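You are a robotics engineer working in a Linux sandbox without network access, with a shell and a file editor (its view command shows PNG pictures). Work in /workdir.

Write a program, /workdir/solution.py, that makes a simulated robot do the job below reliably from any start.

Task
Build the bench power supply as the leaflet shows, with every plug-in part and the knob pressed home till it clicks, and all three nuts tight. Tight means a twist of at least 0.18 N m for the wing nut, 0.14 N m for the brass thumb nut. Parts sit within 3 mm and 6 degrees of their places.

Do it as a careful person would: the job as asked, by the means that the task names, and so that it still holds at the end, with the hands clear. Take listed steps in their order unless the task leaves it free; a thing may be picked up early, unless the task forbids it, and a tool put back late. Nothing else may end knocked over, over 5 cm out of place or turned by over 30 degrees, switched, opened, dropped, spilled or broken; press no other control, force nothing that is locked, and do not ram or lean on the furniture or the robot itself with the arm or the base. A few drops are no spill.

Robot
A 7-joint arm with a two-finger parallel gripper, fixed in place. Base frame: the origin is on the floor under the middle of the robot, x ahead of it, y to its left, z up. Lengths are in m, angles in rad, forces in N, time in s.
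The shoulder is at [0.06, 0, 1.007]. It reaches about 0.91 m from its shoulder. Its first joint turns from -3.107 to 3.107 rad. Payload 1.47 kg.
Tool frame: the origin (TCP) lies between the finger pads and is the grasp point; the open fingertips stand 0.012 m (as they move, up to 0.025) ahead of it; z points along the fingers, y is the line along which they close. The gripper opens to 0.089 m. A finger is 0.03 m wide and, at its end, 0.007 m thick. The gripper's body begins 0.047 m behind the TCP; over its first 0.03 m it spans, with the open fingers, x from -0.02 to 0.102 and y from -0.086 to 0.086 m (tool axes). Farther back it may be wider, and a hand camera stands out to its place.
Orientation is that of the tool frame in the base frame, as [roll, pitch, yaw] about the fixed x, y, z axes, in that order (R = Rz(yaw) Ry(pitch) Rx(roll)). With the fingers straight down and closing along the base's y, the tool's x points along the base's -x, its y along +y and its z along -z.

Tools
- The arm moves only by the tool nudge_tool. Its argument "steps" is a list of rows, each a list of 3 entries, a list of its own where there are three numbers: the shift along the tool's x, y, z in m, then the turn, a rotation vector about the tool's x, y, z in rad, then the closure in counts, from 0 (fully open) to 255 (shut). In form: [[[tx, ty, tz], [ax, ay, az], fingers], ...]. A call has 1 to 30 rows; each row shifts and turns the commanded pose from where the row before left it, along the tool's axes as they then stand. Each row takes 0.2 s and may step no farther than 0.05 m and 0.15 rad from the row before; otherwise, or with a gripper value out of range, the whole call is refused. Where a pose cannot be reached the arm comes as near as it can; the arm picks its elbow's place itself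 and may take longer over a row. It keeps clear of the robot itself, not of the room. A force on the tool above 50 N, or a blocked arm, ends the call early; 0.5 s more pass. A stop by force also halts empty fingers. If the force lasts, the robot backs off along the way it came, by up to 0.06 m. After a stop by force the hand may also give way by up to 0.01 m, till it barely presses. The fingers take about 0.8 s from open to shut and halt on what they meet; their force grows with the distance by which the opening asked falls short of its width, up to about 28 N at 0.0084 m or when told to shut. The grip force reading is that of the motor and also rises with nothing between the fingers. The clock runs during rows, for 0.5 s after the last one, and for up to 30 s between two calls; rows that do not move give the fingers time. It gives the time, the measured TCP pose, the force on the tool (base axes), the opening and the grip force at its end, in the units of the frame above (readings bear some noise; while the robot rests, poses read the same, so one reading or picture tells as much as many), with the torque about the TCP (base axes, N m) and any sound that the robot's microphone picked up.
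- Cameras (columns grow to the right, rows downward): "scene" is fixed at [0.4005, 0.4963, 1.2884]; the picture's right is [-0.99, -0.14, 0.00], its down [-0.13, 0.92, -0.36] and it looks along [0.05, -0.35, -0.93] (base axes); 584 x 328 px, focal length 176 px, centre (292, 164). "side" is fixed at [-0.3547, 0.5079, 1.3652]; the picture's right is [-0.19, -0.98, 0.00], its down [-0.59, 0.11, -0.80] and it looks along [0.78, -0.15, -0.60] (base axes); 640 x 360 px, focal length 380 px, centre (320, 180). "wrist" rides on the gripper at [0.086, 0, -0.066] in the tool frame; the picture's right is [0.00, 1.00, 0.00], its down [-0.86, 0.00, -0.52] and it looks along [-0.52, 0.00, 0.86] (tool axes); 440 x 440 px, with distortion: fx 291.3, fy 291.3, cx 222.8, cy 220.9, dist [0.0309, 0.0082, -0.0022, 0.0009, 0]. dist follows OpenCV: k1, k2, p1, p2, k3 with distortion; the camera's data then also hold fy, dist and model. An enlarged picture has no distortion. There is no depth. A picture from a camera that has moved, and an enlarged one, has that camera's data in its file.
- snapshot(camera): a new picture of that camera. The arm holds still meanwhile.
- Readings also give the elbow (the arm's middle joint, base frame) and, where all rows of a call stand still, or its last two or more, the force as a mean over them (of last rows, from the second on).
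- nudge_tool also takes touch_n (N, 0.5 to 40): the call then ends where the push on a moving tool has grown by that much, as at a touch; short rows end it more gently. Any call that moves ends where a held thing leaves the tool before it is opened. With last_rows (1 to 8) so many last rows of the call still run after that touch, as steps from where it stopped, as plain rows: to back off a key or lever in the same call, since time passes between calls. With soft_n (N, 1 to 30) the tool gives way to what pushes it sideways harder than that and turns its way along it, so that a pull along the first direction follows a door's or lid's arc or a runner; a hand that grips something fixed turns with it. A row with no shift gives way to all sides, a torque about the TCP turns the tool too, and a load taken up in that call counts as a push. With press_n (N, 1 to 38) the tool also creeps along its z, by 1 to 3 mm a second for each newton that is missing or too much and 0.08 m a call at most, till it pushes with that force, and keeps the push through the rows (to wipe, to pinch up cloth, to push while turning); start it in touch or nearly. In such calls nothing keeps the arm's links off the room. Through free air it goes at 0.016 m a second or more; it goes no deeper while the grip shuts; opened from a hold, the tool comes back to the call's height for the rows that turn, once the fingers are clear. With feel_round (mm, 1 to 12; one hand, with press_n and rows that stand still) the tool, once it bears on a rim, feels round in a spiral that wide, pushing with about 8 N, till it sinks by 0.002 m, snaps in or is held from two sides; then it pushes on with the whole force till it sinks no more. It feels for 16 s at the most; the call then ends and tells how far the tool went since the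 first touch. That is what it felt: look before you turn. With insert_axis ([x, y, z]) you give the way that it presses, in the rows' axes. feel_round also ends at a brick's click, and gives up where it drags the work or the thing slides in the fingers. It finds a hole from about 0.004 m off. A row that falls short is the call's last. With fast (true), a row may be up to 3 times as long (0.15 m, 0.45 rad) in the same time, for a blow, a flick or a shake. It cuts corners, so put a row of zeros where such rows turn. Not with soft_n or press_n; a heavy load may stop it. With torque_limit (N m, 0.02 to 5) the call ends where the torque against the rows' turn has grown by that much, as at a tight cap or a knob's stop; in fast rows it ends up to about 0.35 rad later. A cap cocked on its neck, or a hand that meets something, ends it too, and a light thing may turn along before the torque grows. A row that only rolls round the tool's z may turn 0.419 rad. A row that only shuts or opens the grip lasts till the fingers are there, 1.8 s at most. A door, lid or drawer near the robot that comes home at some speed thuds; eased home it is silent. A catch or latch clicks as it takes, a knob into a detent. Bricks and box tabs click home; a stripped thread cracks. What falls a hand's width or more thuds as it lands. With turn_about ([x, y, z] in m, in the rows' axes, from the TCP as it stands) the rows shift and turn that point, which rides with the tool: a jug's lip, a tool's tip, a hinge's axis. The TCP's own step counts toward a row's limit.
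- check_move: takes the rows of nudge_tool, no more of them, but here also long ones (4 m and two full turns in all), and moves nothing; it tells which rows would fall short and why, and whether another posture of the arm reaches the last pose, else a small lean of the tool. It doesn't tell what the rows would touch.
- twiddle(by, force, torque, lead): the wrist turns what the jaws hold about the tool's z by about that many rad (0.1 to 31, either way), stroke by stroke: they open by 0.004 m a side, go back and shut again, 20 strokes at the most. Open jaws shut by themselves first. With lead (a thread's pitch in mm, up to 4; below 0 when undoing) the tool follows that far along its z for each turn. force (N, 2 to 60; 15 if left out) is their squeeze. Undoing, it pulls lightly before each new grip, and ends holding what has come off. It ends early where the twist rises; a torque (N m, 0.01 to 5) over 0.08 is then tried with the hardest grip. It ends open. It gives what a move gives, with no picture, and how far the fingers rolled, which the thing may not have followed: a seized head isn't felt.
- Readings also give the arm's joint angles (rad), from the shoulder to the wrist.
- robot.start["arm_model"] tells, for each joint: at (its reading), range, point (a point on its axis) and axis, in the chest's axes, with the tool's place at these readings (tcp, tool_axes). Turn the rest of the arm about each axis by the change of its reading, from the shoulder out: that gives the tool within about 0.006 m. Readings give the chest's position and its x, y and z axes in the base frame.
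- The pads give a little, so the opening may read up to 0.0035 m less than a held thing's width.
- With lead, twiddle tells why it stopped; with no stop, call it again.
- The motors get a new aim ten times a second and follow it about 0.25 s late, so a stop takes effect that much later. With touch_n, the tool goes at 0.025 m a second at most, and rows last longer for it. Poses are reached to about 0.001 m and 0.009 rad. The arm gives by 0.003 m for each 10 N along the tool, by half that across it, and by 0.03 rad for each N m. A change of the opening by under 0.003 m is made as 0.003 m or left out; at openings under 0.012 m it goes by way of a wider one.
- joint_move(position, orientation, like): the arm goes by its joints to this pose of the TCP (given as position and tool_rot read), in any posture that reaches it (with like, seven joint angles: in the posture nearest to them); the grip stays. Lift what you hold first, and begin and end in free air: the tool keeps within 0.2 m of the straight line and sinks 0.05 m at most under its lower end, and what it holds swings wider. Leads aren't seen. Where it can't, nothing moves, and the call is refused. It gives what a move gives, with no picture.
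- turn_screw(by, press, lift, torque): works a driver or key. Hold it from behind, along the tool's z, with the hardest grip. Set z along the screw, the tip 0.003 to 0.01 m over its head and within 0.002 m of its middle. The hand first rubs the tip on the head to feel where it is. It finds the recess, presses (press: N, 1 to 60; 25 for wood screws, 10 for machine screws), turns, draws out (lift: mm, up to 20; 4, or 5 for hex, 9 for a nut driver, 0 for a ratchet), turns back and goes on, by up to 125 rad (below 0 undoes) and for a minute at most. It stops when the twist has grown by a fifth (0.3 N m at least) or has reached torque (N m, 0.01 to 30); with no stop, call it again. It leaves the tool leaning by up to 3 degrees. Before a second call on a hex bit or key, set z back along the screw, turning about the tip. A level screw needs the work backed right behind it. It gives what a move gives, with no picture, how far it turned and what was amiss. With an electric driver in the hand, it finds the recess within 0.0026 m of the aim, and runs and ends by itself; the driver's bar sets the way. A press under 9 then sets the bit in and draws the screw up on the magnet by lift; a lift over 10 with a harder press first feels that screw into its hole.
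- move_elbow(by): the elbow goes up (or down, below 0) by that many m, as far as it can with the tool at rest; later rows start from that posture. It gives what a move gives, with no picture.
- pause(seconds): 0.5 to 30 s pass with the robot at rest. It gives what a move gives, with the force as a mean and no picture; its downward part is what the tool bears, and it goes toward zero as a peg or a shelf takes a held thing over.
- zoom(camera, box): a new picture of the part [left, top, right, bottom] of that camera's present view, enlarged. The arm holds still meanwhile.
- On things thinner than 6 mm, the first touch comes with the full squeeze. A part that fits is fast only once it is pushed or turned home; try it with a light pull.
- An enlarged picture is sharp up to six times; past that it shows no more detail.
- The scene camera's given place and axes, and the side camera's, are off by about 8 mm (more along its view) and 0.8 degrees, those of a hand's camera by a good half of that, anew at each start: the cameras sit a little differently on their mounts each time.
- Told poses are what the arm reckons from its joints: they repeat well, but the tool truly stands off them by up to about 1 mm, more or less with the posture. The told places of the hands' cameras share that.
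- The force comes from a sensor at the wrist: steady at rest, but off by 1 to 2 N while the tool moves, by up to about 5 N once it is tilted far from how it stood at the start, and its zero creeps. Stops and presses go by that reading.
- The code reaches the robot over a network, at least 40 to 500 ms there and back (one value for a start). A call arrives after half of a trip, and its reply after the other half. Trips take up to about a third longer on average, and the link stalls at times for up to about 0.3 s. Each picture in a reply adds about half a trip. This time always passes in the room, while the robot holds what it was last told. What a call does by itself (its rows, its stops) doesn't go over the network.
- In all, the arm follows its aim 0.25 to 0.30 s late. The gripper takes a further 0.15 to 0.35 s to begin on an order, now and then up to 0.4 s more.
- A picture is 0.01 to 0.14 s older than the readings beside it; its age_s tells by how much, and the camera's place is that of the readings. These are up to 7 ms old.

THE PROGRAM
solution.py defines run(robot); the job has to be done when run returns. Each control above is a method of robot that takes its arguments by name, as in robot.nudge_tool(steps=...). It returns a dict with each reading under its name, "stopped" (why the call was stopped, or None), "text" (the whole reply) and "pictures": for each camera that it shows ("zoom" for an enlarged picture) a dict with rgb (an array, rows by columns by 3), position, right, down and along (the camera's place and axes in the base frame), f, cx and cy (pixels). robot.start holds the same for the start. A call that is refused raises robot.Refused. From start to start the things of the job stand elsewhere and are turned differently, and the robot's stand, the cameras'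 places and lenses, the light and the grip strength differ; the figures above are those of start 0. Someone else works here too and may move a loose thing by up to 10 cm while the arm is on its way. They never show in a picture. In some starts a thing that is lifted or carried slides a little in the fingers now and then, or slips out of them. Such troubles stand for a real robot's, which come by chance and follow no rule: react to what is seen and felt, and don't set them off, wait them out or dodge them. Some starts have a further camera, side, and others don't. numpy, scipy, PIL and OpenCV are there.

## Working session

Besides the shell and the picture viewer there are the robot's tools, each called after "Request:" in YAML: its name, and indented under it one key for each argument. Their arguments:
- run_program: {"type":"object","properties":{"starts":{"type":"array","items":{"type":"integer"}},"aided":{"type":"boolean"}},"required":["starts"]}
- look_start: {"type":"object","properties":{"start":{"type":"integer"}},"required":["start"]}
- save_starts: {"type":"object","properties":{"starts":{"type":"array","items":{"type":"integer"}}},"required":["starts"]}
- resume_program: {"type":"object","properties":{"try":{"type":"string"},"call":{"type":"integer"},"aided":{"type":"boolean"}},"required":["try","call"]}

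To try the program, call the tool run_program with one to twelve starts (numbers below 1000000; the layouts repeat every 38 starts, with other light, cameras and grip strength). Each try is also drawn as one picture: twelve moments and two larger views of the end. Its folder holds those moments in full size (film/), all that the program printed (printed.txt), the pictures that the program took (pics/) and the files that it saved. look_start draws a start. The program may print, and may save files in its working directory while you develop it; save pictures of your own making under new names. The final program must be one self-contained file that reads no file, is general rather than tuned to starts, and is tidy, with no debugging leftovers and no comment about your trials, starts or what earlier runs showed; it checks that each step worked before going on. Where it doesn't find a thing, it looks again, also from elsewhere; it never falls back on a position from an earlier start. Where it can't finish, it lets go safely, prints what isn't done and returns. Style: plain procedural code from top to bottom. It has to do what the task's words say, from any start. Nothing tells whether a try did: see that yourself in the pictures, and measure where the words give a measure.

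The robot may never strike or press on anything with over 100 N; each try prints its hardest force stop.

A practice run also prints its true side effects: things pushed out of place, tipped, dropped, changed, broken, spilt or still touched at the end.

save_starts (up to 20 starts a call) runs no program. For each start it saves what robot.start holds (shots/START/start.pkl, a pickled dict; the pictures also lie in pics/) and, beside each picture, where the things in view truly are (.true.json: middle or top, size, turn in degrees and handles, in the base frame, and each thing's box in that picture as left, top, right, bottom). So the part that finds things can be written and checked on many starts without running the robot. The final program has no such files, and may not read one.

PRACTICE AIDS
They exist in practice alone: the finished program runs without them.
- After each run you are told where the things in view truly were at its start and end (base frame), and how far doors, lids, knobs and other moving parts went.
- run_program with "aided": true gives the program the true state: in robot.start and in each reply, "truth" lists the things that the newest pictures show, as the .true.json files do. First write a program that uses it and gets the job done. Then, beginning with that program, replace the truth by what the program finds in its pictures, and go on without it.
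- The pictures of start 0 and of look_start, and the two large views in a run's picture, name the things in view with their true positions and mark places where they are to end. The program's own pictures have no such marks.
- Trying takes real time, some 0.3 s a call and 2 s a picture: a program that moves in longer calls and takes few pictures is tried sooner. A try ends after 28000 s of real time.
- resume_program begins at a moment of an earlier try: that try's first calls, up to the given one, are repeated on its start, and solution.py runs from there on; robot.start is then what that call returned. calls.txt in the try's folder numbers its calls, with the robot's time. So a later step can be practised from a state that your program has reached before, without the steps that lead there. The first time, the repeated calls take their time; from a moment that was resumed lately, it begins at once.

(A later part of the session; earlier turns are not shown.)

```bash
cd /workdir && cat src/e_arm.py src/f_look.py
```

```text
# ---------------------------------------------------------------- the arm

class Setback(Exception):
    """A step did not work; the message says what was seen or felt."""


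def arm_model(start):
    model, chest = start['arm_model'], np.array(start['chest position'])
    return dict(at=np.array(model['at']), range=np.array(model['range']),
                points=(np.array(model['point']) + chest) * 1000, axes=unit(model['axis']),
                tool=told_pose(start))


def told_pose(reply):
    return frame(np.array(reply['position']) * 1000,
                 Rotation.from_euler('xyz', reply['tool_rot']).as_matrix())


def tool_pose(job):
    return inverse(job['bench']) @ job['tool']


def shoulder(job):
    return apply(inverse(job['bench']), job['arm']['points'][0])


def forward(job, angles):
    """The tool's pose and each joint's point and axis, in the bench frame."""
    arm, pose = job['arm'], inverse(job['bench'])
    turns = Rotation.from_rotvec(arm['axes'] * (angles - arm['at'])[:, None]).as_matrix()
    points, axes = np.zeros((7, 3)), np.zeros((7, 3))
    for i, (point, rotation) in enumerate(zip(arm['points'], turns)):
        points[i], axes[i] = apply(pose, point), pose[:3, :3] @ arm['axes'][i]
        pose = pose @ frame(point - rotation @ point, rotation)
    return pose @ arm['tool'], points, axes


def posture(job, pose, roll_limit=2.75):
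    """Joint angles for the pose with the elbow up and clear of the room, or None."""
    x, y = apply(job['bench'], pose[:3, 3] - 250 * pose[:3, 2])[:2] - job['arm']['points'][0, :2]
    angles = np.array([np.arctan2(y, x), 0.0, 0.0, 1.7, 0.0, 1.2, 0.0])
    low, high = job['arm']['range'].T + [[0.08], [-0.08]]
    low[[3, 4, 6]], high[[4, 6]] = (0.35, -2.2, -9), (2.2, 9)
    now = forward(job, angles)[0]
    relative = now[:3, :3].T @ swing(pose[:3, 2], now[:3, 2]) @ pose[:3, :3]
    angles[6] = np.arctan2(relative[1, 0], relative[0, 0])
    for _ in range(30):
        now, points, axes = forward(job, angles)
        error = np.r_[(pose - now)[:3, 3] / 300, rotation_vector(pose[:3, :3] @ now[:3, :3].T)]
        if np.linalg.norm(error) < 1e-3:
            angles[6] = (angles[6] + np.pi) % (2 * np.pi) - np.pi
            links = np.vstack([np.linspace(points[3], points[5], 6), points[6]])
            clear = (links[:, 2] - 60 > height_at(job['skyline'], links)).all()
            return angles if clear and abs(angles[6]) < roll_limit else None
        slopes = np.vstack([np.cross(axes, now[:3, 3] - points).T / 300, axes.T]) * [1, 1, 0.3, 1, 1, 1, 1]
        step = slopes.T @ np.linalg.solve(slopes @ slopes.T + 3e-4 * np.eye(6), error)
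        step[2] *= 0.3
        angles = np.clip(angles + step * min(1.0, 0.5 / np.abs(step).max()), low, high)
    return None


def counts(gap):
    return int(np.clip(round(255 * (1 - gap / OPEN)), 0, 255))


def rows_through(job, poses, stride, sweep=0.14):
    rows, last = [], job['aim']
    for pose in poses:
        shift, spin = (pose - last)[:3, 3], rotation_vector(last[:3, :3].T @ pose[:3, :3])
        count = int(max(np.linalg.norm(shift) / stride, np.linalg.norm(spin) / sweep)) + 1
        for k in range(count):
            axes = last[:3, :3] @ Rotation.from_rotvec(spin * k / count).as_matrix()
            rows.append([(axes.T @ shift / count / 1000).tolist(), (spin / count).tolist(),
                         counts(job['gap'])])
        last = pose
    return rows


def listen(job, reply):
    """Takes in the readings, counts the clicks, and notices if the held part has left the fingers."""
    part = job['held']
    job.update(reply=reply, tool=shifted(told_pose(reply), job['offset']))
    job['clicks'] += any(line.startswith('heard') and ('snap' in line or 'click' in line)
                         for line in reply['text'].splitlines())
    if part and ('left the tool' in (reply['stopped'] or '')
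                 or reply['finger_gap'] * 1000 < job['move']['width'] / 2):
        lose(part, apply(tool_pose(job) @ job['in_hand'], part['shape']['middle']))
        job.update(held=None, aim=tool_pose(job))
        raise Setback(f'the {part["name"]} slipped out of the fingers')


def nudge(job, rows, **options):
    """Runs the rows and keeps track of the commanded pose; gives the reason for a stop, or None."""
    for first in range(0, len(rows), 30):
        start = job['aim']
        listen(job, job['robot'].nudge_tool(steps=rows[first:first + 30], **options))
        for shift, spin, _ in rows[first:first + 30]:
            job['aim'] = job['aim'] @ twist(np.r_[np.multiply(shift, 1000), spin])
        if job['reply']['stopped'] or 'press_n' in options:
            way = options.get('insert_axis', unit((inverse(start) @ job['aim'])[:3, 3]))
            way = job['aim'][:3, :3] @ way
            job['aim'] = shifted(job['aim'], way * ((tool_pose(job) - job['aim'])[:3, 3] @ way))
            mend_aim(job, 0.0 if 'now the measured' in (job['reply']['stopped'] or '') else 2.0)
            return job['reply']['stopped']
    return None


def mend_aim(job, play=0.65):
    """The motors follow the aim in steps of 1 mm along the base's axes and of half a degree. Where
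    the tool is further from the aim than that explains, the aim is brought nearer to it."""
    axes, error = job['bench'][:3, :3], inverse(job['aim']) @ tool_pose(job)
    shift, spin = axes @ (tool_pose(job) - job['aim'])[:3, 3], rotation_vector(error)
    shift = np.where(np.abs(shift) > play, shift - 0.4 * play * np.sign(shift), 0)
    spin *= max(0, 1 - 0.005 / np.linalg.norm(spin)) if np.linalg.norm(spin) > 0.0075 else 0
    job['aim'] = shifted(job['aim'], shift @ axes) @ twist(np.r_[0, 0, 0, spin])


def still(job, count=1):
    return [[[0, 0, 0], [0, 0, 0], counts(job['gap'])]] * count


def travel(job, *poses, stride=40.0):
    """Straight moves through free air, which have to arrive."""
    stopped = nudge(job, rows_through(job, poses, stride) + still(job))
    if stopped:
        raise Setback(f'the move was stopped: {stopped}')
    mend_aim(job, 1.2)
    if np.linalg.norm((tool_pose(job) - poses[-1])[:3, 3]) > 12:
        raise Setback('the arm fell short of its aim')


def set_gap(job, gap):
    """Opens or shuts the fingers; gives the opening that they come to."""
    job['gap'] = gap
    nudge(job, still(job, 2))
    return job['reply']['finger_gap'] * 1000


def swing_to(job, pose, angles):
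    """A move by the joints, high over the bench."""
    told = shifted(job['bench'] @ pose, -job['offset'])
    try:
        reply = job['robot'].joint_move(
            position=(told[:3, 3] / 1000).tolist(), like=angles.tolist(),
            orientation=Rotation.from_matrix(told[:3, :3]).as_euler('xyz').tolist())
    except job['robot'].Refused as refusal:
        raise Setback(f'no way to the pose: {refusal}') from None
    listen(job, reply)
    job['aim'] = tool_pose(job) if reply['stopped'] else pose
    if reply['stopped']:
        raise Setback(f'the move was stopped: {reply["stopped"]}')


def hand_points(job):
    gap = job['reply']['finger_gap'] * 1000
    points = [finger_points(gap, gap), BODY_POINTS]
    if job['held']:
        points.append(apply(job['in_hand'], job['held']['shape']['edges'][::4, :3]))
    return np.vstack(points)


def go(job, goal, maps):
    """Up, across and down to a pose. A load is carried low, on a straight line if the arm can."""
    angles = posture(job, goal, 2.95)
    if angles is None:
        raise Setback('the pose is out of reach')
    start, now, points = job['aim'], np.array(job['reply']['joint angles']), hand_points(job)
    count = int(max(np.linalg.norm((goal - start)[:2, 3]) / 36, np.abs(angles - now).sum() / 0.3,
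                    np.abs(angles - now).max() / 0.13)) + 2
    arc = np.array([forward(job, now + (angles - now) * s)[0] for s in np.linspace(0, 1, count)])
    line = arc.copy()
    line[:, :3, 3] = np.linspace(start[:3, 3], goal[:3, 3], count)
    line[0], line[-1] = start, goal
    between = np.concatenate([[shifted(a, (b - a)[:3, 3] * s) for a, b in zip(line, line[1:])]
                              for s in (0, 0.33, 0.67, 1)])
    if job['held'] or np.abs(angles - now).max() < 0.25:
        if headroom(maps[9.0], between, points).min() < 10:
            line[:, 2, 3] = (between[:, 2, 3] + 12 - headroom(maps[9.0], between, points)).max()
        line[1:-1, 2, 3] = np.maximum(line[1:-1, 2, 3], line[[0, -1], 2, 3].min())
        if follows(job, line):
            for leg in ([line[0]], line[1:], [goal]):
                if len(leg) > 1 or abs((leg[0] - job['aim'])[2, 3]) > 1:
                    travel(job, *leg)
            return
    lift = max(0.0, 45 - min(headroom(maps[9.0], arc, points).min(),
                             headroom(maps[9.0], between, points).min()))
    if lift > 0:
        travel(job, raised(start, lift))
    swing_to(job, raised(goal, lift), angles)
    if lift > 0:
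        travel(job, goal)


def follows(job, poses):
    """Whether the arm can follow straight moves through the poses."""
    poses = poses[::-1][::len(poses) // 14 + 1][::-1]
    rows = rows_through(job, poses, 1000.0, 3.0)
    return 'would fall short' not in job['robot'].check_move(steps=rows)


# ---------------------------------------------------------------- looking

def camera_of(job, told):
    return inverse(job['bench']) @ told @ job['mount']


def make_view(job, picture, distance):
    axes = Rotation.from_matrix(np.array([picture['right'], picture['down'], picture['along']]).T)
    told = frame(np.array(picture['position']) * 1000, axes.as_matrix())
    tone = picture['rgb'].astype('f4')
    gap = job['reply']['finger_gap'] * 1000
    return dict(rgb=picture['rgb'], f=picture['f'], told=told, range=distance, camera=camera_of(job, told),
                centre=np.array([picture['cx'], picture['cy']]) - 0.5,
                tone=cv2.GaussianBlur(tone, (0, 0), 0.7), smooth=cv2.GaussianBlur(tone, (0, 0), 1.6),
                screens=moved(finger_solids(gap), tool_pose(job)))


def look(job, target=None, radius=None):
    """An enlarged picture of the hand's camera, of all within the radius round the target."""
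    lens = job['lens']
    size = lens['rgb'].shape[0]
    half, middle, distance = size / 2, np.array([size, size]) / 2, 450.0
    if target is not None:
        x, y, z = apply(inverse(tool_pose(job) @ LENS @ job['mount']), target)
        distance = float(np.linalg.norm([x, y, z]))
        half = np.clip(lens['f'] * radius * distance / z ** 2, size / 12, half)
        middle = np.clip(np.array([x, y]) * lens['f'] / z + [lens['cx'], lens['cy']], half, size - half)
    (left, top), side = (middle - half).astype(int).tolist(), int(2 * half)
    picture = job['robot'].zoom(camera='wrist', box=[left, top, left + side, top + side])['pictures']['zoom']
    job['tool'] = shifted(job['tool'], np.array(picture['position']) * 1000 - apply(job['tool'], LENS[:3, 3]))
    return make_view(job, picture, distance)


def viewpoint(target, eye, heading, dip=8.0):
    """The tool pose that puts the camera at the eye, on the heading's side of the hand."""
    along = unit(target - eye)
    right = unit(np.cross(along, heading))
    axes = np.array([right, np.cross(along, right), along]).T @ turn((1, 0, 0), -dip)
    return frame(eye, axes) @ inverse(LENS)


def go_to_see(job, target, distance, bearing, slant, maps, heading=None):
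    """Brings the camera near the wanted line of sight; bearing 0 is from beyond the target."""
    outward = unit((target - shoulder(job)) * [1, 1, 0])
    wanted = turn(UP, bearing) @ (outward * np.sin(np.radians(slant)) + UP * np.cos(np.radians(slant)))
    side = (bearing + 180) % 360 - 180
    headings = [turn(UP, yaw) @ outward
                for yaw in (np.clip(side, -110, 110) if slant > 25 else 0, np.clip(side, -50, 50), 0)]
    for retreat in (0.0, 0.15, 0.3, 0.45, 0.6):
        eye = target + unit(wanted - outward * retreat) * distance
        for ahead in headings if heading is None else [heading, *headings]:
            pose = viewpoint(target, eye, ahead)
            if headroom(maps[9.0], pose, hand_points(job)) > 20 and posture(job, pose) is not None:
                go(job, pose, maps)
                return
    raise Setback('no place to look from')


def board_in(view):
    """The orange oblong's pose and the colour of the blue plate round it, or None."""
    red, green, blue = np.moveaxis(view['tone'] + 5, 2, 0)
    orange = ((red > 1.3 * green) & (green > 1.35 * blue)).astype('u1')
    plate = (blue > 1.12 * red) & (blue > 0.98 * green)
    orange = cv2.morphologyEx(orange, cv2.MORPH_CLOSE, np.ones((5, 5)))
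    eye, axes = view['camera'][:3, 3], view['camera'][:3, :3]
    for contour in sorted(cv2.findContours(orange, cv2.RETR_EXTERNAL, cv2.CHAIN_APPROX_NONE)[0],
                          key=cv2.contourArea, reverse=True)[:5]:
        patch = cv2.fillConvexPoly(np.zeros_like(orange), cv2.convexHull(contour), 1)
        border = cv2.dilate(patch, np.ones((21, 21))) > cv2.dilate(patch, np.ones((7, 7)))
        if patch.sum() < 2000 or plate[border].mean() < 0.35 or not within(view, contour, 2).all():
            continue
        rays = np.c_[(contour[:, 0] - view['centre']) / view['f'], np.ones(len(contour))] @ axes.T
        middle, sides, angle = cv2.minAreaRect((1000 * rays[:, :2] / -rays[:, 2:]).astype('f4'))
        if 1.45 < max(sides) / min(sides) < 1.75:
            drop = 1000 * (262 + 164) / sum(sides)
            place = eye + np.r_[np.array(middle) / 1000, -1] * drop
            return (frame(place, turn(UP, angle + 90 * (sides[1] > sides[0]))),
                    np.median(view['tone'][border & plate], 0))
    return None


def level(pose):
    return pose[:2, 2] * 2000


def align(job, shape, pose, views, shift, yaw):
    """Fits a level shape whose pose is known to within about this shift (mm) and yaw (degrees)."""
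    for view in views:
        expect(job, view, [])
    poses, scores = climb(np.array([pose] * 4), shape['middle'], lambda p: colour_scores(shape, p, views)[0],
                          shift, (0, 0, yaw), 16)
    return fit_edges(shape, poses[scores.argmax()], views, (2, 1.5, 1, 0.8), belief=level)


def move_frame(job, change, views=()):
    """Takes a pose of the bench frame as its new origin."""
    job['bench'], job['aim'] = job['bench'] @ change, inverse(change) @ job['aim']
    for view in views:
        view.update(screens=moved(view['screens'], inverse(change)), camera=camera_of(job, view['told']))
        view.pop('table', None)


def recognise_board(job, view, board, plate):
    """Makes the board the origin of the bench frame, if its sockets are where they belong."""
    sockets, before = job['sockets'], job['bench']
    job['cast'] = plate / PLATE / (plate / PLATE)[1]
    guesses = []
    for yaw in (0, 180):
        guess = before @ board @ frame(axes=turn(UP, yaw)) @ frame(-BOARD_MIDDLE)
        move_frame(job, inverse(job['bench']) @ guess, [view])
        pose = align(job, sockets, frame(), [view], 6.0, 1.5)
        guesses.append((merit(sockets, pose, [view], [])['colour'], guess @ pose))
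    share, best = max(guesses, key=lambda g: g[0])
    debug('board', [round(g[0], 2) for g in guesses])
    move_frame(job, inverse(job['bench']) @ (best if share > 0.4 else before))
    return share > 0.4


def find_bench(job):
    """Looks round from high up till the board is seen."""
    centre = shoulder(job)
    for radius, height in ((470, 260), (380, 330), (560, 220)):
        for bearing in (22, 60, -20, -65):
            outward = turn(UP, bearing) @ [1, 0, 0]
            eye = centre + outward * (radius - 60) + UP * height
            pose = viewpoint(centre + outward * radius - UP * 250, eye, outward)
            angles = posture(job, pose)
            if angles is None:
                continue
            lift = centre[2] + 80 - tool_pose(job)[2, 3]
            if lift > 0:
                travel(job, raised(tool_pose(job), lift))
            swing_to(job, pose, angles)
            seen = board_in(look(job))
            if seen and recognise_board(job, look(job, seen[0][:3, 3], 170), *seen):
                job['skyline'] = widen(job['ground'], 45)
                return
    raise Setback('the board is nowhere to be seen')


def fit_mount(job, views):
    """Finds the camera's error on its mount and the board's pose that make the views agree.
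    Each view may also be shifted a little, as the arm's own error differs with its posture."""
    sockets = job['sockets']
    poses = [align(job, sockets, frame(), [view], 6.0, 1.0) for view in views]
    stiffness = np.r_[[0.2] * 3, [60] * 3, [0.2] * 3, [60] * 3, [2.0] * 3 * len(views)]
    for reach in (20.0, 3.0, 2.0, 2.0, 1.5, 1.0, 0.8):
        matches = [match_edges(sockets, p, v, min(reach, 1.0), v['screens']) for p, v in zip(poses, views)]

        def placed(x):
            return [v['camera'] @ inverse(twist(x[6:12])) @ inverse(v['camera']) @ shifted(twist(x[:6]), s)
                    for v, s in zip(views, x[12:].reshape(-1, 3))]

        step = solve(lambda x: np.concatenate([misfit(m, p) for m, p in zip(matches, placed(x))]),
                     np.concatenate([m['strength'] * m['length'] for m in matches]), len(stiffness), reach,
                     lambda x: np.r_[x * stiffness, 20 * level(job['bench'] @ twist(x[:6]))])
        job['mount'] = job['mount'] @ twist(step[6:12])
        move_frame(job, twist(step[:6]), views)
        poses = [frame(shift) for shift in step[12:].reshape(-1, 3)]
    support = [edge_share(sockets, pose, [view]) for pose, view in zip(poses, views)]
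    debug('calibrate', np.round(support, 2), np.round(job['mount'][:3, 3], 2), np.round(np.degrees(rotation_vector(job['mount'])), 2), np.round(job['bench'][:3, 3], 2), np.round(np.degrees(rotation_vector(job['bench'])), 2), np.round(np.linalg.norm(step[12:].reshape(-1, 3), axis=1), 2))
    return np.median(support) > 0.6 and np.median(np.abs(step[12:])) < 1.0


def calibrate(job):
    """Looks at the board from all sides, to learn how the camera sits on its mount."""
    maps = height_maps(job)
    for distance in (290, 320, 260):
        views = []
        for bearing, slant in ((0, 0), (100, 42), (60, 30), (180, 15), (-60, 30), (-100, 42)):
            go_to_see(job, BOARD_MIDDLE, distance, bearing, slant, maps)
            views.append(look(job, BOARD_MIDDLE, 125))
        if fit_mount(job, views):
            return
    raise Setback('the views of the board do not agree')


def fit_plate(job, views):
    """Makes the plate the origin of the bench frame; the board has some play on it."""
    plate = align(job, job['holders'], frame(), views, 1.5, 1.0)
    debug('plate', np.round(plate[:3, 3], 2), np.round(np.degrees(rotation_vector(plate)), 2), round(np.divide(*edge_support(job['holders'], plate, views)), 2))
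    move_frame(job, plate, views)
    job['board'] = inverse(plate)
    job['floor'] = floor_of(job)


ZONES = np.array([(-285, 100, 0), (10, 100, 0), (325, 100, 0)], float)
DESK = ((-445, -85), (520, 290))

# The order in which parts are sought, the plainest first, and the stretch of x to try first.
SEARCH = {
    'meter panel': (-110, 110),
    **dict.fromkeys(['transformer', 'rubber pad', 'clamp disc', 'rectifier', 'yellow fuse', 'red fuse',
                     'knob', 'wing nut'], (-445, -100)),
    **dict.fromkeys(['regulator card', 'capacitor', 'purple relay', 'orange relay', 'white relay',
                     'terminal block', 'thumb nut', 'spacer'], (100, 520)),
}


def survey_views(job, middle, bearings):
    """Pictures of a third of the desk, in four tiles from each of the sides."""
    maps, views = height_maps(job), []
    for bearing in bearings:
        go_to_see(job, middle, 420, bearing, 17, maps, heading=(0, 1, 0))
        views += [look(job, middle + (x, y, 0), 108) for x in (-92, 92) for y in (-92, 92)]
    return views


def convincing(job, part, found, edges=0.45):
    """Whether what was found has the part's edges and colours, and is not in the place of another."""
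    if found is None or found['edges'] < edges or found['colour'] < -0.1:
        return False
    points = apply(found['pose'], part['shape']['body'])
    return inside(near(solids_of(others(job, part)), points.mean(0), 100), points, -1.0).mean() < 0.1


def note_pose(job, part, pose):
    """Notes where a loose part is; one that seems to float or sink a little is on what is under it."""
    gap = float(headroom(job['floor'][0], pose, bearing_points(part['shape'], pose)))
    part['pose'] = raised(pose, -gap if abs(gap) < 6.5 else 0)


def survey(job):
    """Finds the plate and the parts, each first on its own side and then anywhere."""
    views = [survey_views(job, middle, (-90, 90)) for middle in ZONES]
    fit_plate(job, sum(views, []))
    for anywhere in (False, True):
        for part in sorted(job['parts'], key=lambda p: list(SEARCH).index(p['name'])):
            left, right = (DESK[0][0], DESK[1][0]) if anywhere else SEARCH[part['name']]
            if part['pose'] is None:
                shown = [v for middle, some in zip(ZONES, views) if left < middle[0] < right for v in some]
                found = find_part(job, part, shown, (left, DESK[0][1]), (right, DESK[1][1]))
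                debug_found('survey', job, part, found, shown)
                part['last'] = np.array([(left + right) / 2, 100, 0])
                if convincing(job, part, found):
                    note_pose(job, part, found['pose'])


def new_job(robot):
    """All that is known about the job. The told places of the tool and of its camera differ by an
    offset; the camera's are the ones used."""
    ground = draw_heights(np.full(MAP_SIZE, DESK_TOP, 'f4'), GROUND + FURNITURE)
    lens, told = robot.start['pictures']['wrist'], told_pose(robot.start)
    offset = np.array(lens['position']) * 1000 - apply(told, LENS[:3, 3])
    return dict(robot=robot, reply=robot.start, arm=arm_model(robot.start), lens=lens, offset=offset,
                tool=shifted(told, offset), aim=shifted(told, offset), gap=OPEN, held=None, clicks=0,
                bench=frame(), board=frame(), mount=frame(), cast=np.ones(3), parts=make_parts(),
                sockets=make_shape(SOCKETS, 2.5, 3000), holders=make_shape(HOLDERS, 2.0, 1500),
                ground=ground, skyline=np.full(MAP_SIZE, -1e4, 'f4'), felt=[])
```

```bash
cd /workdir && cat src/g_plan.py src/h_hand.py
```

```text
# ---------------------------------------------------------------- choosing a move
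# A move is one grasp that takes a part from where it is to a goal; risks add up, 0.1 is small.

STRAIGHT, SLIGHT, STEEP = (0,), (-28, -14, 14, 28), (-60, -52, -45, -37, -30, 30, 37, 45, 52, 60)
SLACKS = np.array([3.5, 1.8])
HOVER = 95.0


def spun(shape, pose):
    """The poses, turned about the part's axis, that are as good as this one."""
    step = 15 if shape['spins'] else 360 // shape['symmetry']
    return [pose @ frame(axes=turn(UP, angle)) for angle in range(0, 360, step)]


def rest_of(part):
    """The axis of the part that points up, and the like poses of the part that have it so."""
    shape, pose = part['shape'], part['pose']
    flip = frame(shape['middle'], turn((0, 1, 0), 180)) @ frame(-shape['middle'])
    if shape['reversible'] and pose[2, 2] < 0:
        pose = pose @ flip
    if shape['spins'] and abs(pose[2, 2]) < 0.7:
        pose = pose @ frame(axes=turn(UP, -np.degrees(np.arctan2(pose[2, 0], pose[2, 1]))))
    side = np.abs(pose[2, :3]).argmax()
    up = np.eye(3)[side] * np.sign(pose[2, side])
    if side == 2:
        return up, spun(shape, pose) if shape['symmetry'] == 0 else [pose]
    return up, [pose, pose @ flip] if shape['reversible'] else [pose]


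def grasps(shape, up, leans):
    """For each orientation of the hand: the width, tool poses in the part's frame, their risks."""
    for number, (axis, width, low, high, breadth, *at) in enumerate(shape['grips']):
        closing = np.eye(3)['xyz'.index(axis)]
        centre = np.r_[at or (0, 0), (low + high) / 2]
        extent = np.array([breadth, breadth, (high - low) / 2]) * (1 - closing)
        face = lattice(*[np.linspace(-e, e, 25)[1::2] if e else [0] for e in extent])
        size = 2 * np.linalg.norm(extent)
        for lean in leans if abs(closing @ up) < 0.5 else ():
            ahead = turn(closing, lean) @ -up
            for side in (closing,) if abs(up[2]) and not shape['symmetry'] else (closing, -closing):
                axes = np.array([np.cross(side, ahead), side, ahead]).T
                local, reach = face @ axes, np.abs(ahead) @ extent
                tips = lattice(np.arange(-18, 19, 3), [0], np.arange(-reach, reach + 4, 1 + reach / 20))
                inset = np.minimum(14.5 - np.abs(local[:, 0] - tips[:, :1]), tips[:, 2:] - 1 - local[:, 2])
                hold = size * np.clip(inset / 1.5, 0, 1).mean(1) ** (1 / np.count_nonzero(extent))
                slipping = np.exp(-hold / min(4.5, size / 4))
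                risks = slipping + 0.01 * number ** 3 + (2e-4 if lean in STEEP else 1e-3) * tips[:, 0] ** 2
                places = tips - UP * tip_depth(width)
                behind = ((shape['corners'] - centre) @ ahead).min() - places[:, 2]
                good = (risks < 0.4) & (behind > -42) & (np.abs(slipping - np.roll(slipping, 1)) > 5e-4)
                if good.any():
                    yield width, np.array([frame(centre + axes @ p, axes) for p in places[good]]), risks[good]


def crowding(maps, poses, width, slack):
    """The risk, at each tool pose, that the hand meets something."""
    fingers, shape, poses = finger_points(width, width + 2 * slack), poses.shape[:-2], poses.reshape(-1, 4, 4)
    room = headroom(maps[MARGINS[0]], poses, fingers[fingers[:, 2] > fingers[:, 2].max() - 0.1][::3])
    room[room > 0] = headroom(maps[9.0], poses[room > 0], BODY_POINTS) - 5
    room[room > 0] = headroom(maps[MARGINS[0]], poses[room > 0], fingers)
    free = room > 0
    if free.any():
        room[free] = np.max([np.minimum(m, 2 * headroom(maps[m], poses[free], fingers)) for m in MARGINS], 0)
    return np.where(room > 0.5, np.exp(-np.abs(room) / 0.8) + 0.035 * (SLACKS[0] - slack), np.inf).reshape(shape)


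def reachable(job, tool, known):
    """Whether the arm reaches the pose and a place above it; known keeps the answers."""
    key = (*np.round(tool[:3, :3].ravel() * 20), *np.round(tool[:3, 3] / 25))
    if key not in known:
        known[key] = all(posture(job, raised(tool, h)) is not None for h in (0, HOVER))
    return known[key]


def moves_to(job, part, maps, goals, leans):
    """The moves to any of the goals (pose, risk, drop and purpose of each), the least risky first."""
    shape, (up, starts) = part['shape'], rest_of(part)
    ends = np.array([raised(goal['pose'], goal['drop']) for goal in goals])
    normal = starts[0][:3, :3] @ up
    way_in = [frame(normal * h) for h in ((0, 7, 15, 25) if normal[2] < 0.995 else (0,))]
    hand, options = tool_pose(job)[:3, :3], []
    for width, tools, risks in grasps(shape, up, leans):
        usable = np.flatnonzero(ends[:, 2, :3] @ tools[0][:3, 2] < -0.47)
        if len(usable) == 0:
            continue
        taking = np.array(starts)[:, None] @ tools
        first = np.array([np.max([crowding(maps, way @ taking, width, slack) for way in way_in], 0)
                          for slack in SLACKS])
        open_to = np.flatnonzero(np.isfinite(first).any((0, 1)))
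        if len(open_to):
            leaving = ends[usable, None] @ tools[open_to]
            last = np.array([crowding(maps, leaving, width, slack) for slack in SLACKS])
            total = (first.min(0)[:, None, open_to] + last.min(0) + risks[open_to])
            for i, j in np.argwhere(np.isfinite(total).any(2)):
                k, goal = total[i, j].argmin(), goals[usable[j]]
                tool = taking[i, open_to[k]]
                turning = sum(3 - np.trace(tool[:3, :3].T @ other) for other in (hand, hand, leaving[j, k, :3, :3]))
                tried = sum(np.sum(tool[:3, :3] * axes) > 2.85 for axes in part['failed'])
                options.append(dict(
                    goal, part=part, width=width, normal=normal, tool=tool, end=leaving[j, k],
                    pose=goal['pose'] @ inverse(starts[i]) @ part['pose'],
                    risk=total[i, j, k] + goal['risk'] + 0.002 * turning + 0.06 * (leans == SLIGHT) + 0.1 * tried,
                    gaps=width + 2 * SLACKS[[first[:, i, open_to[k]].argmin(), last[:, j, k].argmin()]]))
    known = {}
    return (move for move in sorted(options, key=lambda m: m['risk'])
            if reachable(job, move['tool'], known) and reachable(job, move['end'], known))


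def free_spots(job, part, maps, count=4):
    """Places on the bare plate, clear of other things and handy for the arm, with their room."""
    heights = maps[MARGINS[0]]
    room = np.minimum(cv2.distanceTransform((heights < 0.5).astype('u1'), cv2.DIST_L2, 5),
                      2 * cv2.distanceTransform((heights > -0.5).astype('u1'), cv2.DIST_L2, 5))
    places = lattice(np.arange(-390, 390, 6), np.arange(-40, 260, 6), [0])
    room = height_at(room, places)
    reach = np.linalg.norm((places - shoulder(job))[:, :2], axis=1)
    worth = (np.minimum(room, 55) - 0.03 * np.linalg.norm(places - middle_of(part), axis=1)
             - 0.2 * np.maximum(np.abs(reach - 500) - 130, 0))
    spots = []
    for _ in range(count):
        best = worth.argmax()
        spots.append((places[best], room[best]))
        worth[np.linalg.norm(places - places[best], axis=1) < 70] = -np.inf
    return spots


def resting_goals(job, part, maps, rests, purpose, risk):
    """Goals on the bare plate, with the part turned by one of the rests."""
    shape, goals = part['shape'], []
    for rest in rests:
        points = (shape['corners'] - shape['middle']) @ rest.T
        radius, height = np.linalg.norm(points[:, :2], axis=1).max(), np.ptp(points[:, 2])
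        drops = (0.0, 3.0, 5.5) if height < 0.9 * 2 * radius else (0.0,)
        for place, room in free_spots(job, part, maps):
            outward = np.degrees(np.arctan2(*(place - shoulder(job))[1::-1]))
            goals += [dict(pose=frame(place - UP * points[:, 2].min(), turn(UP, outward + yaw) @ rest)
                           @ frame(-shape['middle']), drop=drop, purpose=purpose, name=(*place, yaw),
                           risk=risk + 0.01 * drop + np.exp((radius + 4 - room) / 5))
                      for yaw in range(0, 360, 45) for drop in drops if room > radius + 4]
    return goals


def holder_goals(part, maps):
    """Goals in the part's holders, where these are free."""
    shape = part['shape']
    return [dict(pose=pose, drop=drop, purpose='hold', risk=0.12 + 0.012 * drop)
            for x, y in shape['holders'] for pose in spun(shape, frame((x, y, 8))) for drop in (0.0, 2.0)
            if headroom(maps[3.0], pose, shape['body']) > -0.5]


def onward_goals(job, part, maps):
    """Goals that bring the part nearer to being mounted, each lot with the hand's leans for it."""
    shape, up = part['shape'], rest_of(part)[0]
    drops, lift = ((0.0,), part['entry']) if part['fixing'] == 'screw' else ((0.0, 2.0, 4.0), 0)
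    seats = [dict(pose=raised(pose, lift), drop=drop, purpose='mount', risk=0.012 * drop + 0.1 * (up[2] < 0.5))
             for pose in spun(shape, job['board'] @ part['seat']) for drop in drops]
    if up[2] > 0.5:
        return [(seats, STRAIGHT), (seats if part['fixing'] != 'screw' else [], SLIGHT)]
    if up[2] < -0.5:
        return [(resting_goals(job, part, maps, resting_turns(shape)[2:4], 'turn', 0.0), STEEP)]
    if shape['holders']:
        return [(seats + holder_goals(part, maps), STEEP)]
    return [(resting_goals(job, part, maps, [np.eye(3)], 'turn', 0.0), STEEP)]


def least_risky(job, part, maps, lots):
    best = dict(risk=np.inf)
    for goals, leans in lots:
        if goals and best['risk'] > 0.17:
            best = min(best, next(moves_to(job, part, maps, goals, leans), best), key=lambda m: m['risk'])
    return best


def onward_move(job, part, maps):
    return least_risky(job, part, maps, onward_goals(job, part, maps))


def shifting_move(job, part, maps, tried=()):
    """The best move that puts the part on a free spot with the same side up."""
    goals = resting_goals(job, part, maps, [swing(rest_of(part)[0] + 1e-9, UP)], 'shift', 0.1)
    goals = [goal for goal in goals if goal['name'] not in tried]
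    return least_risky(job, part, maps, [(goals, STRAIGHT), (goals, SLIGHT)])


def choose_move(job, part):
    """The next move for a part: onward, else to a better spot, else one that clears its way."""
    maps = height_maps(job, part)
    best, tried = onward_move(job, part, maps), []
    while best['risk'] > 0.35 and len(tried) < 6:
        move = shifting_move(job, part, maps, tried)
        if move['risk'] >= best['risk']:
            break
        tried.append(move['name'])
        after = onward_move(job, dict(part, pose=move['pose']), maps)['risk']
        best = min(best, dict(move, risk=move['risk'] + max(after - 0.15, 0)), key=lambda m: m['risk'])
    neighbours = sorted((p for p in others(job, part) if p['pose'] is not None and not p['placed']),
                        key=lambda p: np.linalg.norm(middle_of(p) - middle_of(part)) - p['shape']['radius'])
    for other in neighbours[:3]:
        move = shifting_move(job, other, height_maps(job, other)) if best['risk'] > 0.5 else best
        if move['risk'] < best['risk']:
            trial = dict(job, parts=[dict(p, pose=move['pose']) if p is other else p for p in job['parts']])
            maps = height_maps(trial, part)
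            after = min(onward_move(trial, part, maps)['risk'], shifting_move(trial, part, maps)['risk'] + 0.1)
            best = min(best, dict(move, risk=move['risk'] + after), key=lambda m: m['risk'])
    if not np.isfinite(best['risk']):
        raise Setback('there is no room to take hold of it')
    return best


# ---------------------------------------------------------------- taking and putting down

def creep(job, pose, back, heights, touch=4.0):
    """Closes in on a pose by stages, from the side of back, until the tool touches something.
    Gives how far short of the pose the tool stands, and whether it touched."""
    for height in heights:
        goal = shifted(pose, back * height)
        for _ in range(2):
            before = tool_pose(job)
            stride = np.clip(np.linalg.norm((goal - before)[:3, 3]) / 5, 1.0, 4.0)
            stopped = nudge(job, rows_through(job, [goal], stride), touch_n=touch)
            debug('  creep', height, np.round((tool_pose(job) - goal)[:3, 3], 2), np.round(np.degrees(rotation_vector(tool_pose(job)[:3, :3] @ goal[:3, :3].T)), 2), job['reply']['ft_force'], stopped and stopped[:25])
            if not stopped or height == heights[-1]:
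                break
        if stopped:
            break
        mend_aim(job)
    return float((tool_pose(job) - pose)[:3, 3] @ back), bool(stopped)


def look_closely(job, move):
    """Finds the part anew on the way down to it."""
    part = move['part']
    middle, radius = middle_of(part), part['shape']['radius']
    job['gap'] = move['gaps'][0]
    above = shifted(move['tool'], 25 * move['normal'])
    go(job, raised(above, HOVER - 25), height_maps(job))
    views = [look(job, middle, radius + 40)]
    travel(job, raised(above, 22))
    views.append(look(job, middle, radius + 12))
    found = find_part(job, part, views, middle[:2] - 35, middle[:2] + 35)
    debug_found('close', job, part, found, views)
    if not convincing(job, part, found, max(0.5, 0.59 - 0.03 * part['misses'])):
        part['misses'] += 1
        lose(part, middle)
        raise Setback(f'the {part["name"]} is not where it was seen')
    note_pose(job, part, found['pose'])


def approach(job, part):
    """Brings the hand over the part, or over one in its way; gives the move."""
    move = choose_move(job, part)
    for _ in range(3):
        debug_move(move)
        look_closely(job, move)
        planned, move = move, choose_move(job, part)
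        change = inverse(planned['tool']) @ move['tool']
        if move['part'] is planned['part'] and np.linalg.norm(change[:3, 3]) < 25 and np.trace(change[:3, :3]) > 2.8:
            debug_move(move)
            return move
    before = move['part']['pose']
    look_closely(job, move)
    drift = apply(move['part']['pose'] @ inverse(before), middle_of(move['part'])) - middle_of(move['part'])
    if np.linalg.norm(drift) > 2:
        raise Setback(f'the views of the {move["part"]["name"]} do not agree')
    return move


def pose_in_hand(shape, before, tool, view, margin):
    """How a held shape sits between the pads, the share of its edges that agree, and whether it has
    slid. One picture tells little of its distance and pitch, so a slide has to be the better
    account of it by the margin."""
    middle = apply(before, shape['middle'])
    sight = unit(middle - LENS[:3, 3])

    def change(pose, start):
        moved_by = inverse(tool) @ pose @ inverse(start)
        return apply(moved_by, middle) - middle, rotation_vector(moved_by)

    def fitted(start, reaches, firmness):
        def between_pads(pose):
            shift, spin = change(pose, start)
            return np.r_[firmness * shift @ sight, 0.5 * shift[1], spin * (100, 15 * firmness, 100)]

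        pose = fit_edges(shape, tool @ start, [view], reaches, belief=between_pads)
        return pose, edge_share(shape, pose, [view])

    def oddness(shift, spin):
        return np.linalg.norm(shift * (0.01, 0.02, 0.005), axis=-1) + 0.15 * spin

    def worth(fit):
        shift, spin = change(fit[0], before)
        return fit[1] - oddness(shift, np.linalg.norm(spin))

    kept, share = max((fitted(before, (reach, 0.6, 0.5, 0.4), 40) for reach in (0.7, 1.5)), key=worth)
    if share < 0.96 - margin:
        slides = lattice(np.arange(-36, 37) * 0.35, np.arange(-2, 3) * 0.35, np.arange(-4, 5) * 2.5)
        slides = slides @ np.array([np.cross((0, 1, 0), sight), (0, 1, 0), sight])
        pitches = np.arange(-30, 31, 2.0)
        turned = [frame(middle, turn((0, 1, 0), pitch)) @ frame(-middle) @ before for pitch in pitches]
        scores = scan_edges(shape, tool @ turned, slides @ tool[:3, :3].T, view)
        scores = scores / max(scores.max(), 1e-6) - oddness(slides, np.radians(np.abs(pitches))[:, None])
        starts = [before]
        for _ in range(6):
            i, j = np.unravel_index(scores.argmax(), scores.shape)
            starts.append(shifted(turned[i], slides[j]))
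            scores[np.ix_(np.abs(pitches - pitches[i]) < 3, np.linalg.norm(slides - slides[j], axis=1) < 1.5)] = -9
        slid = max((fitted(start, (0.8, 0.6, 0.5, 0.4), 0.7) for start in starts), key=worth)
        if worth(slid) > worth((kept, share)) + margin:
            return inverse(tool) @ slid[0], slid[1], True
    return inverse(tool) @ kept, share, False


def check_hold(job, margin=0.08):
    """Measures how the held part sits between the pads, in case it has slid; gives the view."""
    part, before = job['held'], job['in_hand']
    view = look(job, apply(tool_pose(job) @ before, part['shape']['middle']), part['shape']['radius'] + 14)
    in_hand, edges, slid = pose_in_hand(job['likeness'], before, tool_pose(job), view, margin)
    debug_found('SLID' if slid else 'held' if margin < 0.1 else 'ref', job, part, dict(pose=tool_pose(job) @ in_hand, edges=edges, colour=0, flat=True), [view], tool_pose(job) @ before, tool_pose(job))
    if edges < 0.45:
        raise Setback(f'the {part["name"]} does not sit in the fingers as it should')
    job.update(in_hand=in_hand, slid=job['slid'] or slid)
    return view


def grip(job, move):
    """Goes down round the part and shuts the fingers; notes how the part looks between them."""
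    part, normal, width = move['part'], move['normal'], move['width']
    tool, pose = move['tool'], part['pose']
    low_wing = part['name'] == 'wing nut' and abs(pose[2, 2]) < 0.7
    top = (apply(pose, part['shape']['corners']) @ normal).max()
    depth = top - (apply(tool, finger_points(width, move['gaps'][0])) @ normal).min()
    job['gap'] = move['gaps'][0]
    travel(job, shifted(tool, normal * (depth + 12)))
    short, touched = creep(job, tool, normal, (depth + 4, 3, -6 if low_wing else 0), 3.0)
    if short > 3:
        raise Setback(f'a finger met something {short:.0f} mm short of the grasp')
    if touched and not low_wing:
        travel(job, shifted(job['aim'], normal))
    gap = set_gap(job, width - part['shape']['squeeze'])
    debug('  grip', width, gap, job['reply']['grip_force'], job['reply']['ft_force'], 'short', round(short, 2), touched)
    if not max(width - 4.5, width / 2) < gap < width + 2.5:
        raise Setback(f'the fingers closed to {gap:.0f} mm instead of {width:.0f} mm')
    job.update(held=part, move=move, likeness=part['shape'], slid=False, in_hand=inverse(tool_pose(job)) @ pose)
    job['in_hand'][1, 3] = (inverse(tool) @ pose)[1, 3]
    view = check_hold(job, 0.22)
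    job['likeness'] = as_seen(part['shape'], tool_pose(job) @ job['in_hand'], view)


def take(job, move):
    """Grips the part and lifts it clear. If that fails it is left where it is, to be sought anew."""
    part = move['part']
    middle = middle_of(part)
    try:
        grip(job, move)
        if creep(job, shifted(job['aim'], move['normal'] * 14), -move['normal'], (0,), 10.0)[0] > 5:
            raise Setback(f'the {part["name"]} does not come away')
    except Setback:
        part['failed'].append(move['tool'][:3, :3])
        lose(part, middle)
        job['held'] = None
        set_gap(job, max(move['gaps'][0], job['reply']['finger_gap'] * 1000 + 3))
        raise


def end_of(job, move):
    """The tool's pose that brings the held part, as it now sits, to the goal of the move, and
    how far above that pose the hand has to stop."""
    end, maps = move['pose'] @ inverse(job['in_hand']), height_maps(job)
    for drop in move['drop'] + np.arange(5.0):
        if np.isfinite(crowding(maps, raised(end, drop + 0.7), move['width'], SLACKS[-1])):
            if posture(job, end, 2.95) is not None:
                return end, drop
    raise Setback(f'the {move["part"]["name"]} has slid too far in the fingers')


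def release(job, gap):
    """Opens the fingers and lifts them clear of the part."""
    part = job['held']
    part['pose'], job['held'] = tool_pose(job) @ job['in_hand'], None
    set_gap(job, gap)
    top = apply(part['pose'], part['shape']['corners'])[:, 2].max()
    rise = top + 8 - apply(tool_pose(job), finger_points(gap, gap))[:, 2].min()
    travel(job, raised(job['aim'], max(rise, 8)), stride=8.0)


def lay_down(job, move, end):
    """Lowers the held part till it stands on the plate, and lets go of it."""
    part = move['part']
    short, touched = creep(job, end, UP, (5, -6 if job['slid'] else -3))
    debug('  down', round(short, 2), touched)
    if short > (8 if job['slid'] else 4):
        job['felt'].append(rod(60, (0, 45), 'any', at=apply(end @ job['in_hand'], part['shape']['middle'])[:2]))
        raise Setback(f'the {part["name"]} met something {short:.0f} mm above the plate')
    release(job, move['gaps'][1])
    note_pose(job, part, part['pose'])


def set_down(job, move):
    """Stands or lays the held part on the plate."""
    go(job, raised(move['end'], 18), height_maps(job))
    check_hold(job)
    lay_down(job, move, raised(*end_of(job, move)))


def put_aside(job):
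    """Lays the held part on a free spot the way it was taken up, to take it anew."""
    part, move, maps = job['held'], job['move'], height_maps(job)
    goals = holder_goals(part, maps) if in_holder(part['pose']) else []
    goals += resting_goals(job, part, maps, [part['pose'][:3, :3]], 'shift', 0.3)
    ends = np.array([raised(goal['pose'], goal['drop']) for goal in goals]).reshape(-1, 4, 4) @ inverse(job['in_hand'])
    risks = (np.minimum(crowding(maps, ends, move['width'], SLACKS[0]), 1) + [goal['risk'] for goal in goals]
             - 0.01 * np.sum(ends[:, :3, :3] * tool_pose(job)[:3, :3], (1, 2)))
    for i in np.argsort(risks):
        if reachable(job, ends[i], {}):
            aside = dict(move, **goals[i], end=ends[i], gaps=[move['width'] + 2 * SLACKS[0]] * 2)
            if aside['purpose'] == 'hold':
                return put_in_holder(job, aside)
            go(job, raised(ends[i], 18), maps)
            return lay_down(job, aside, ends[i])
    raise Setback('there is no free spot to put it on')
```

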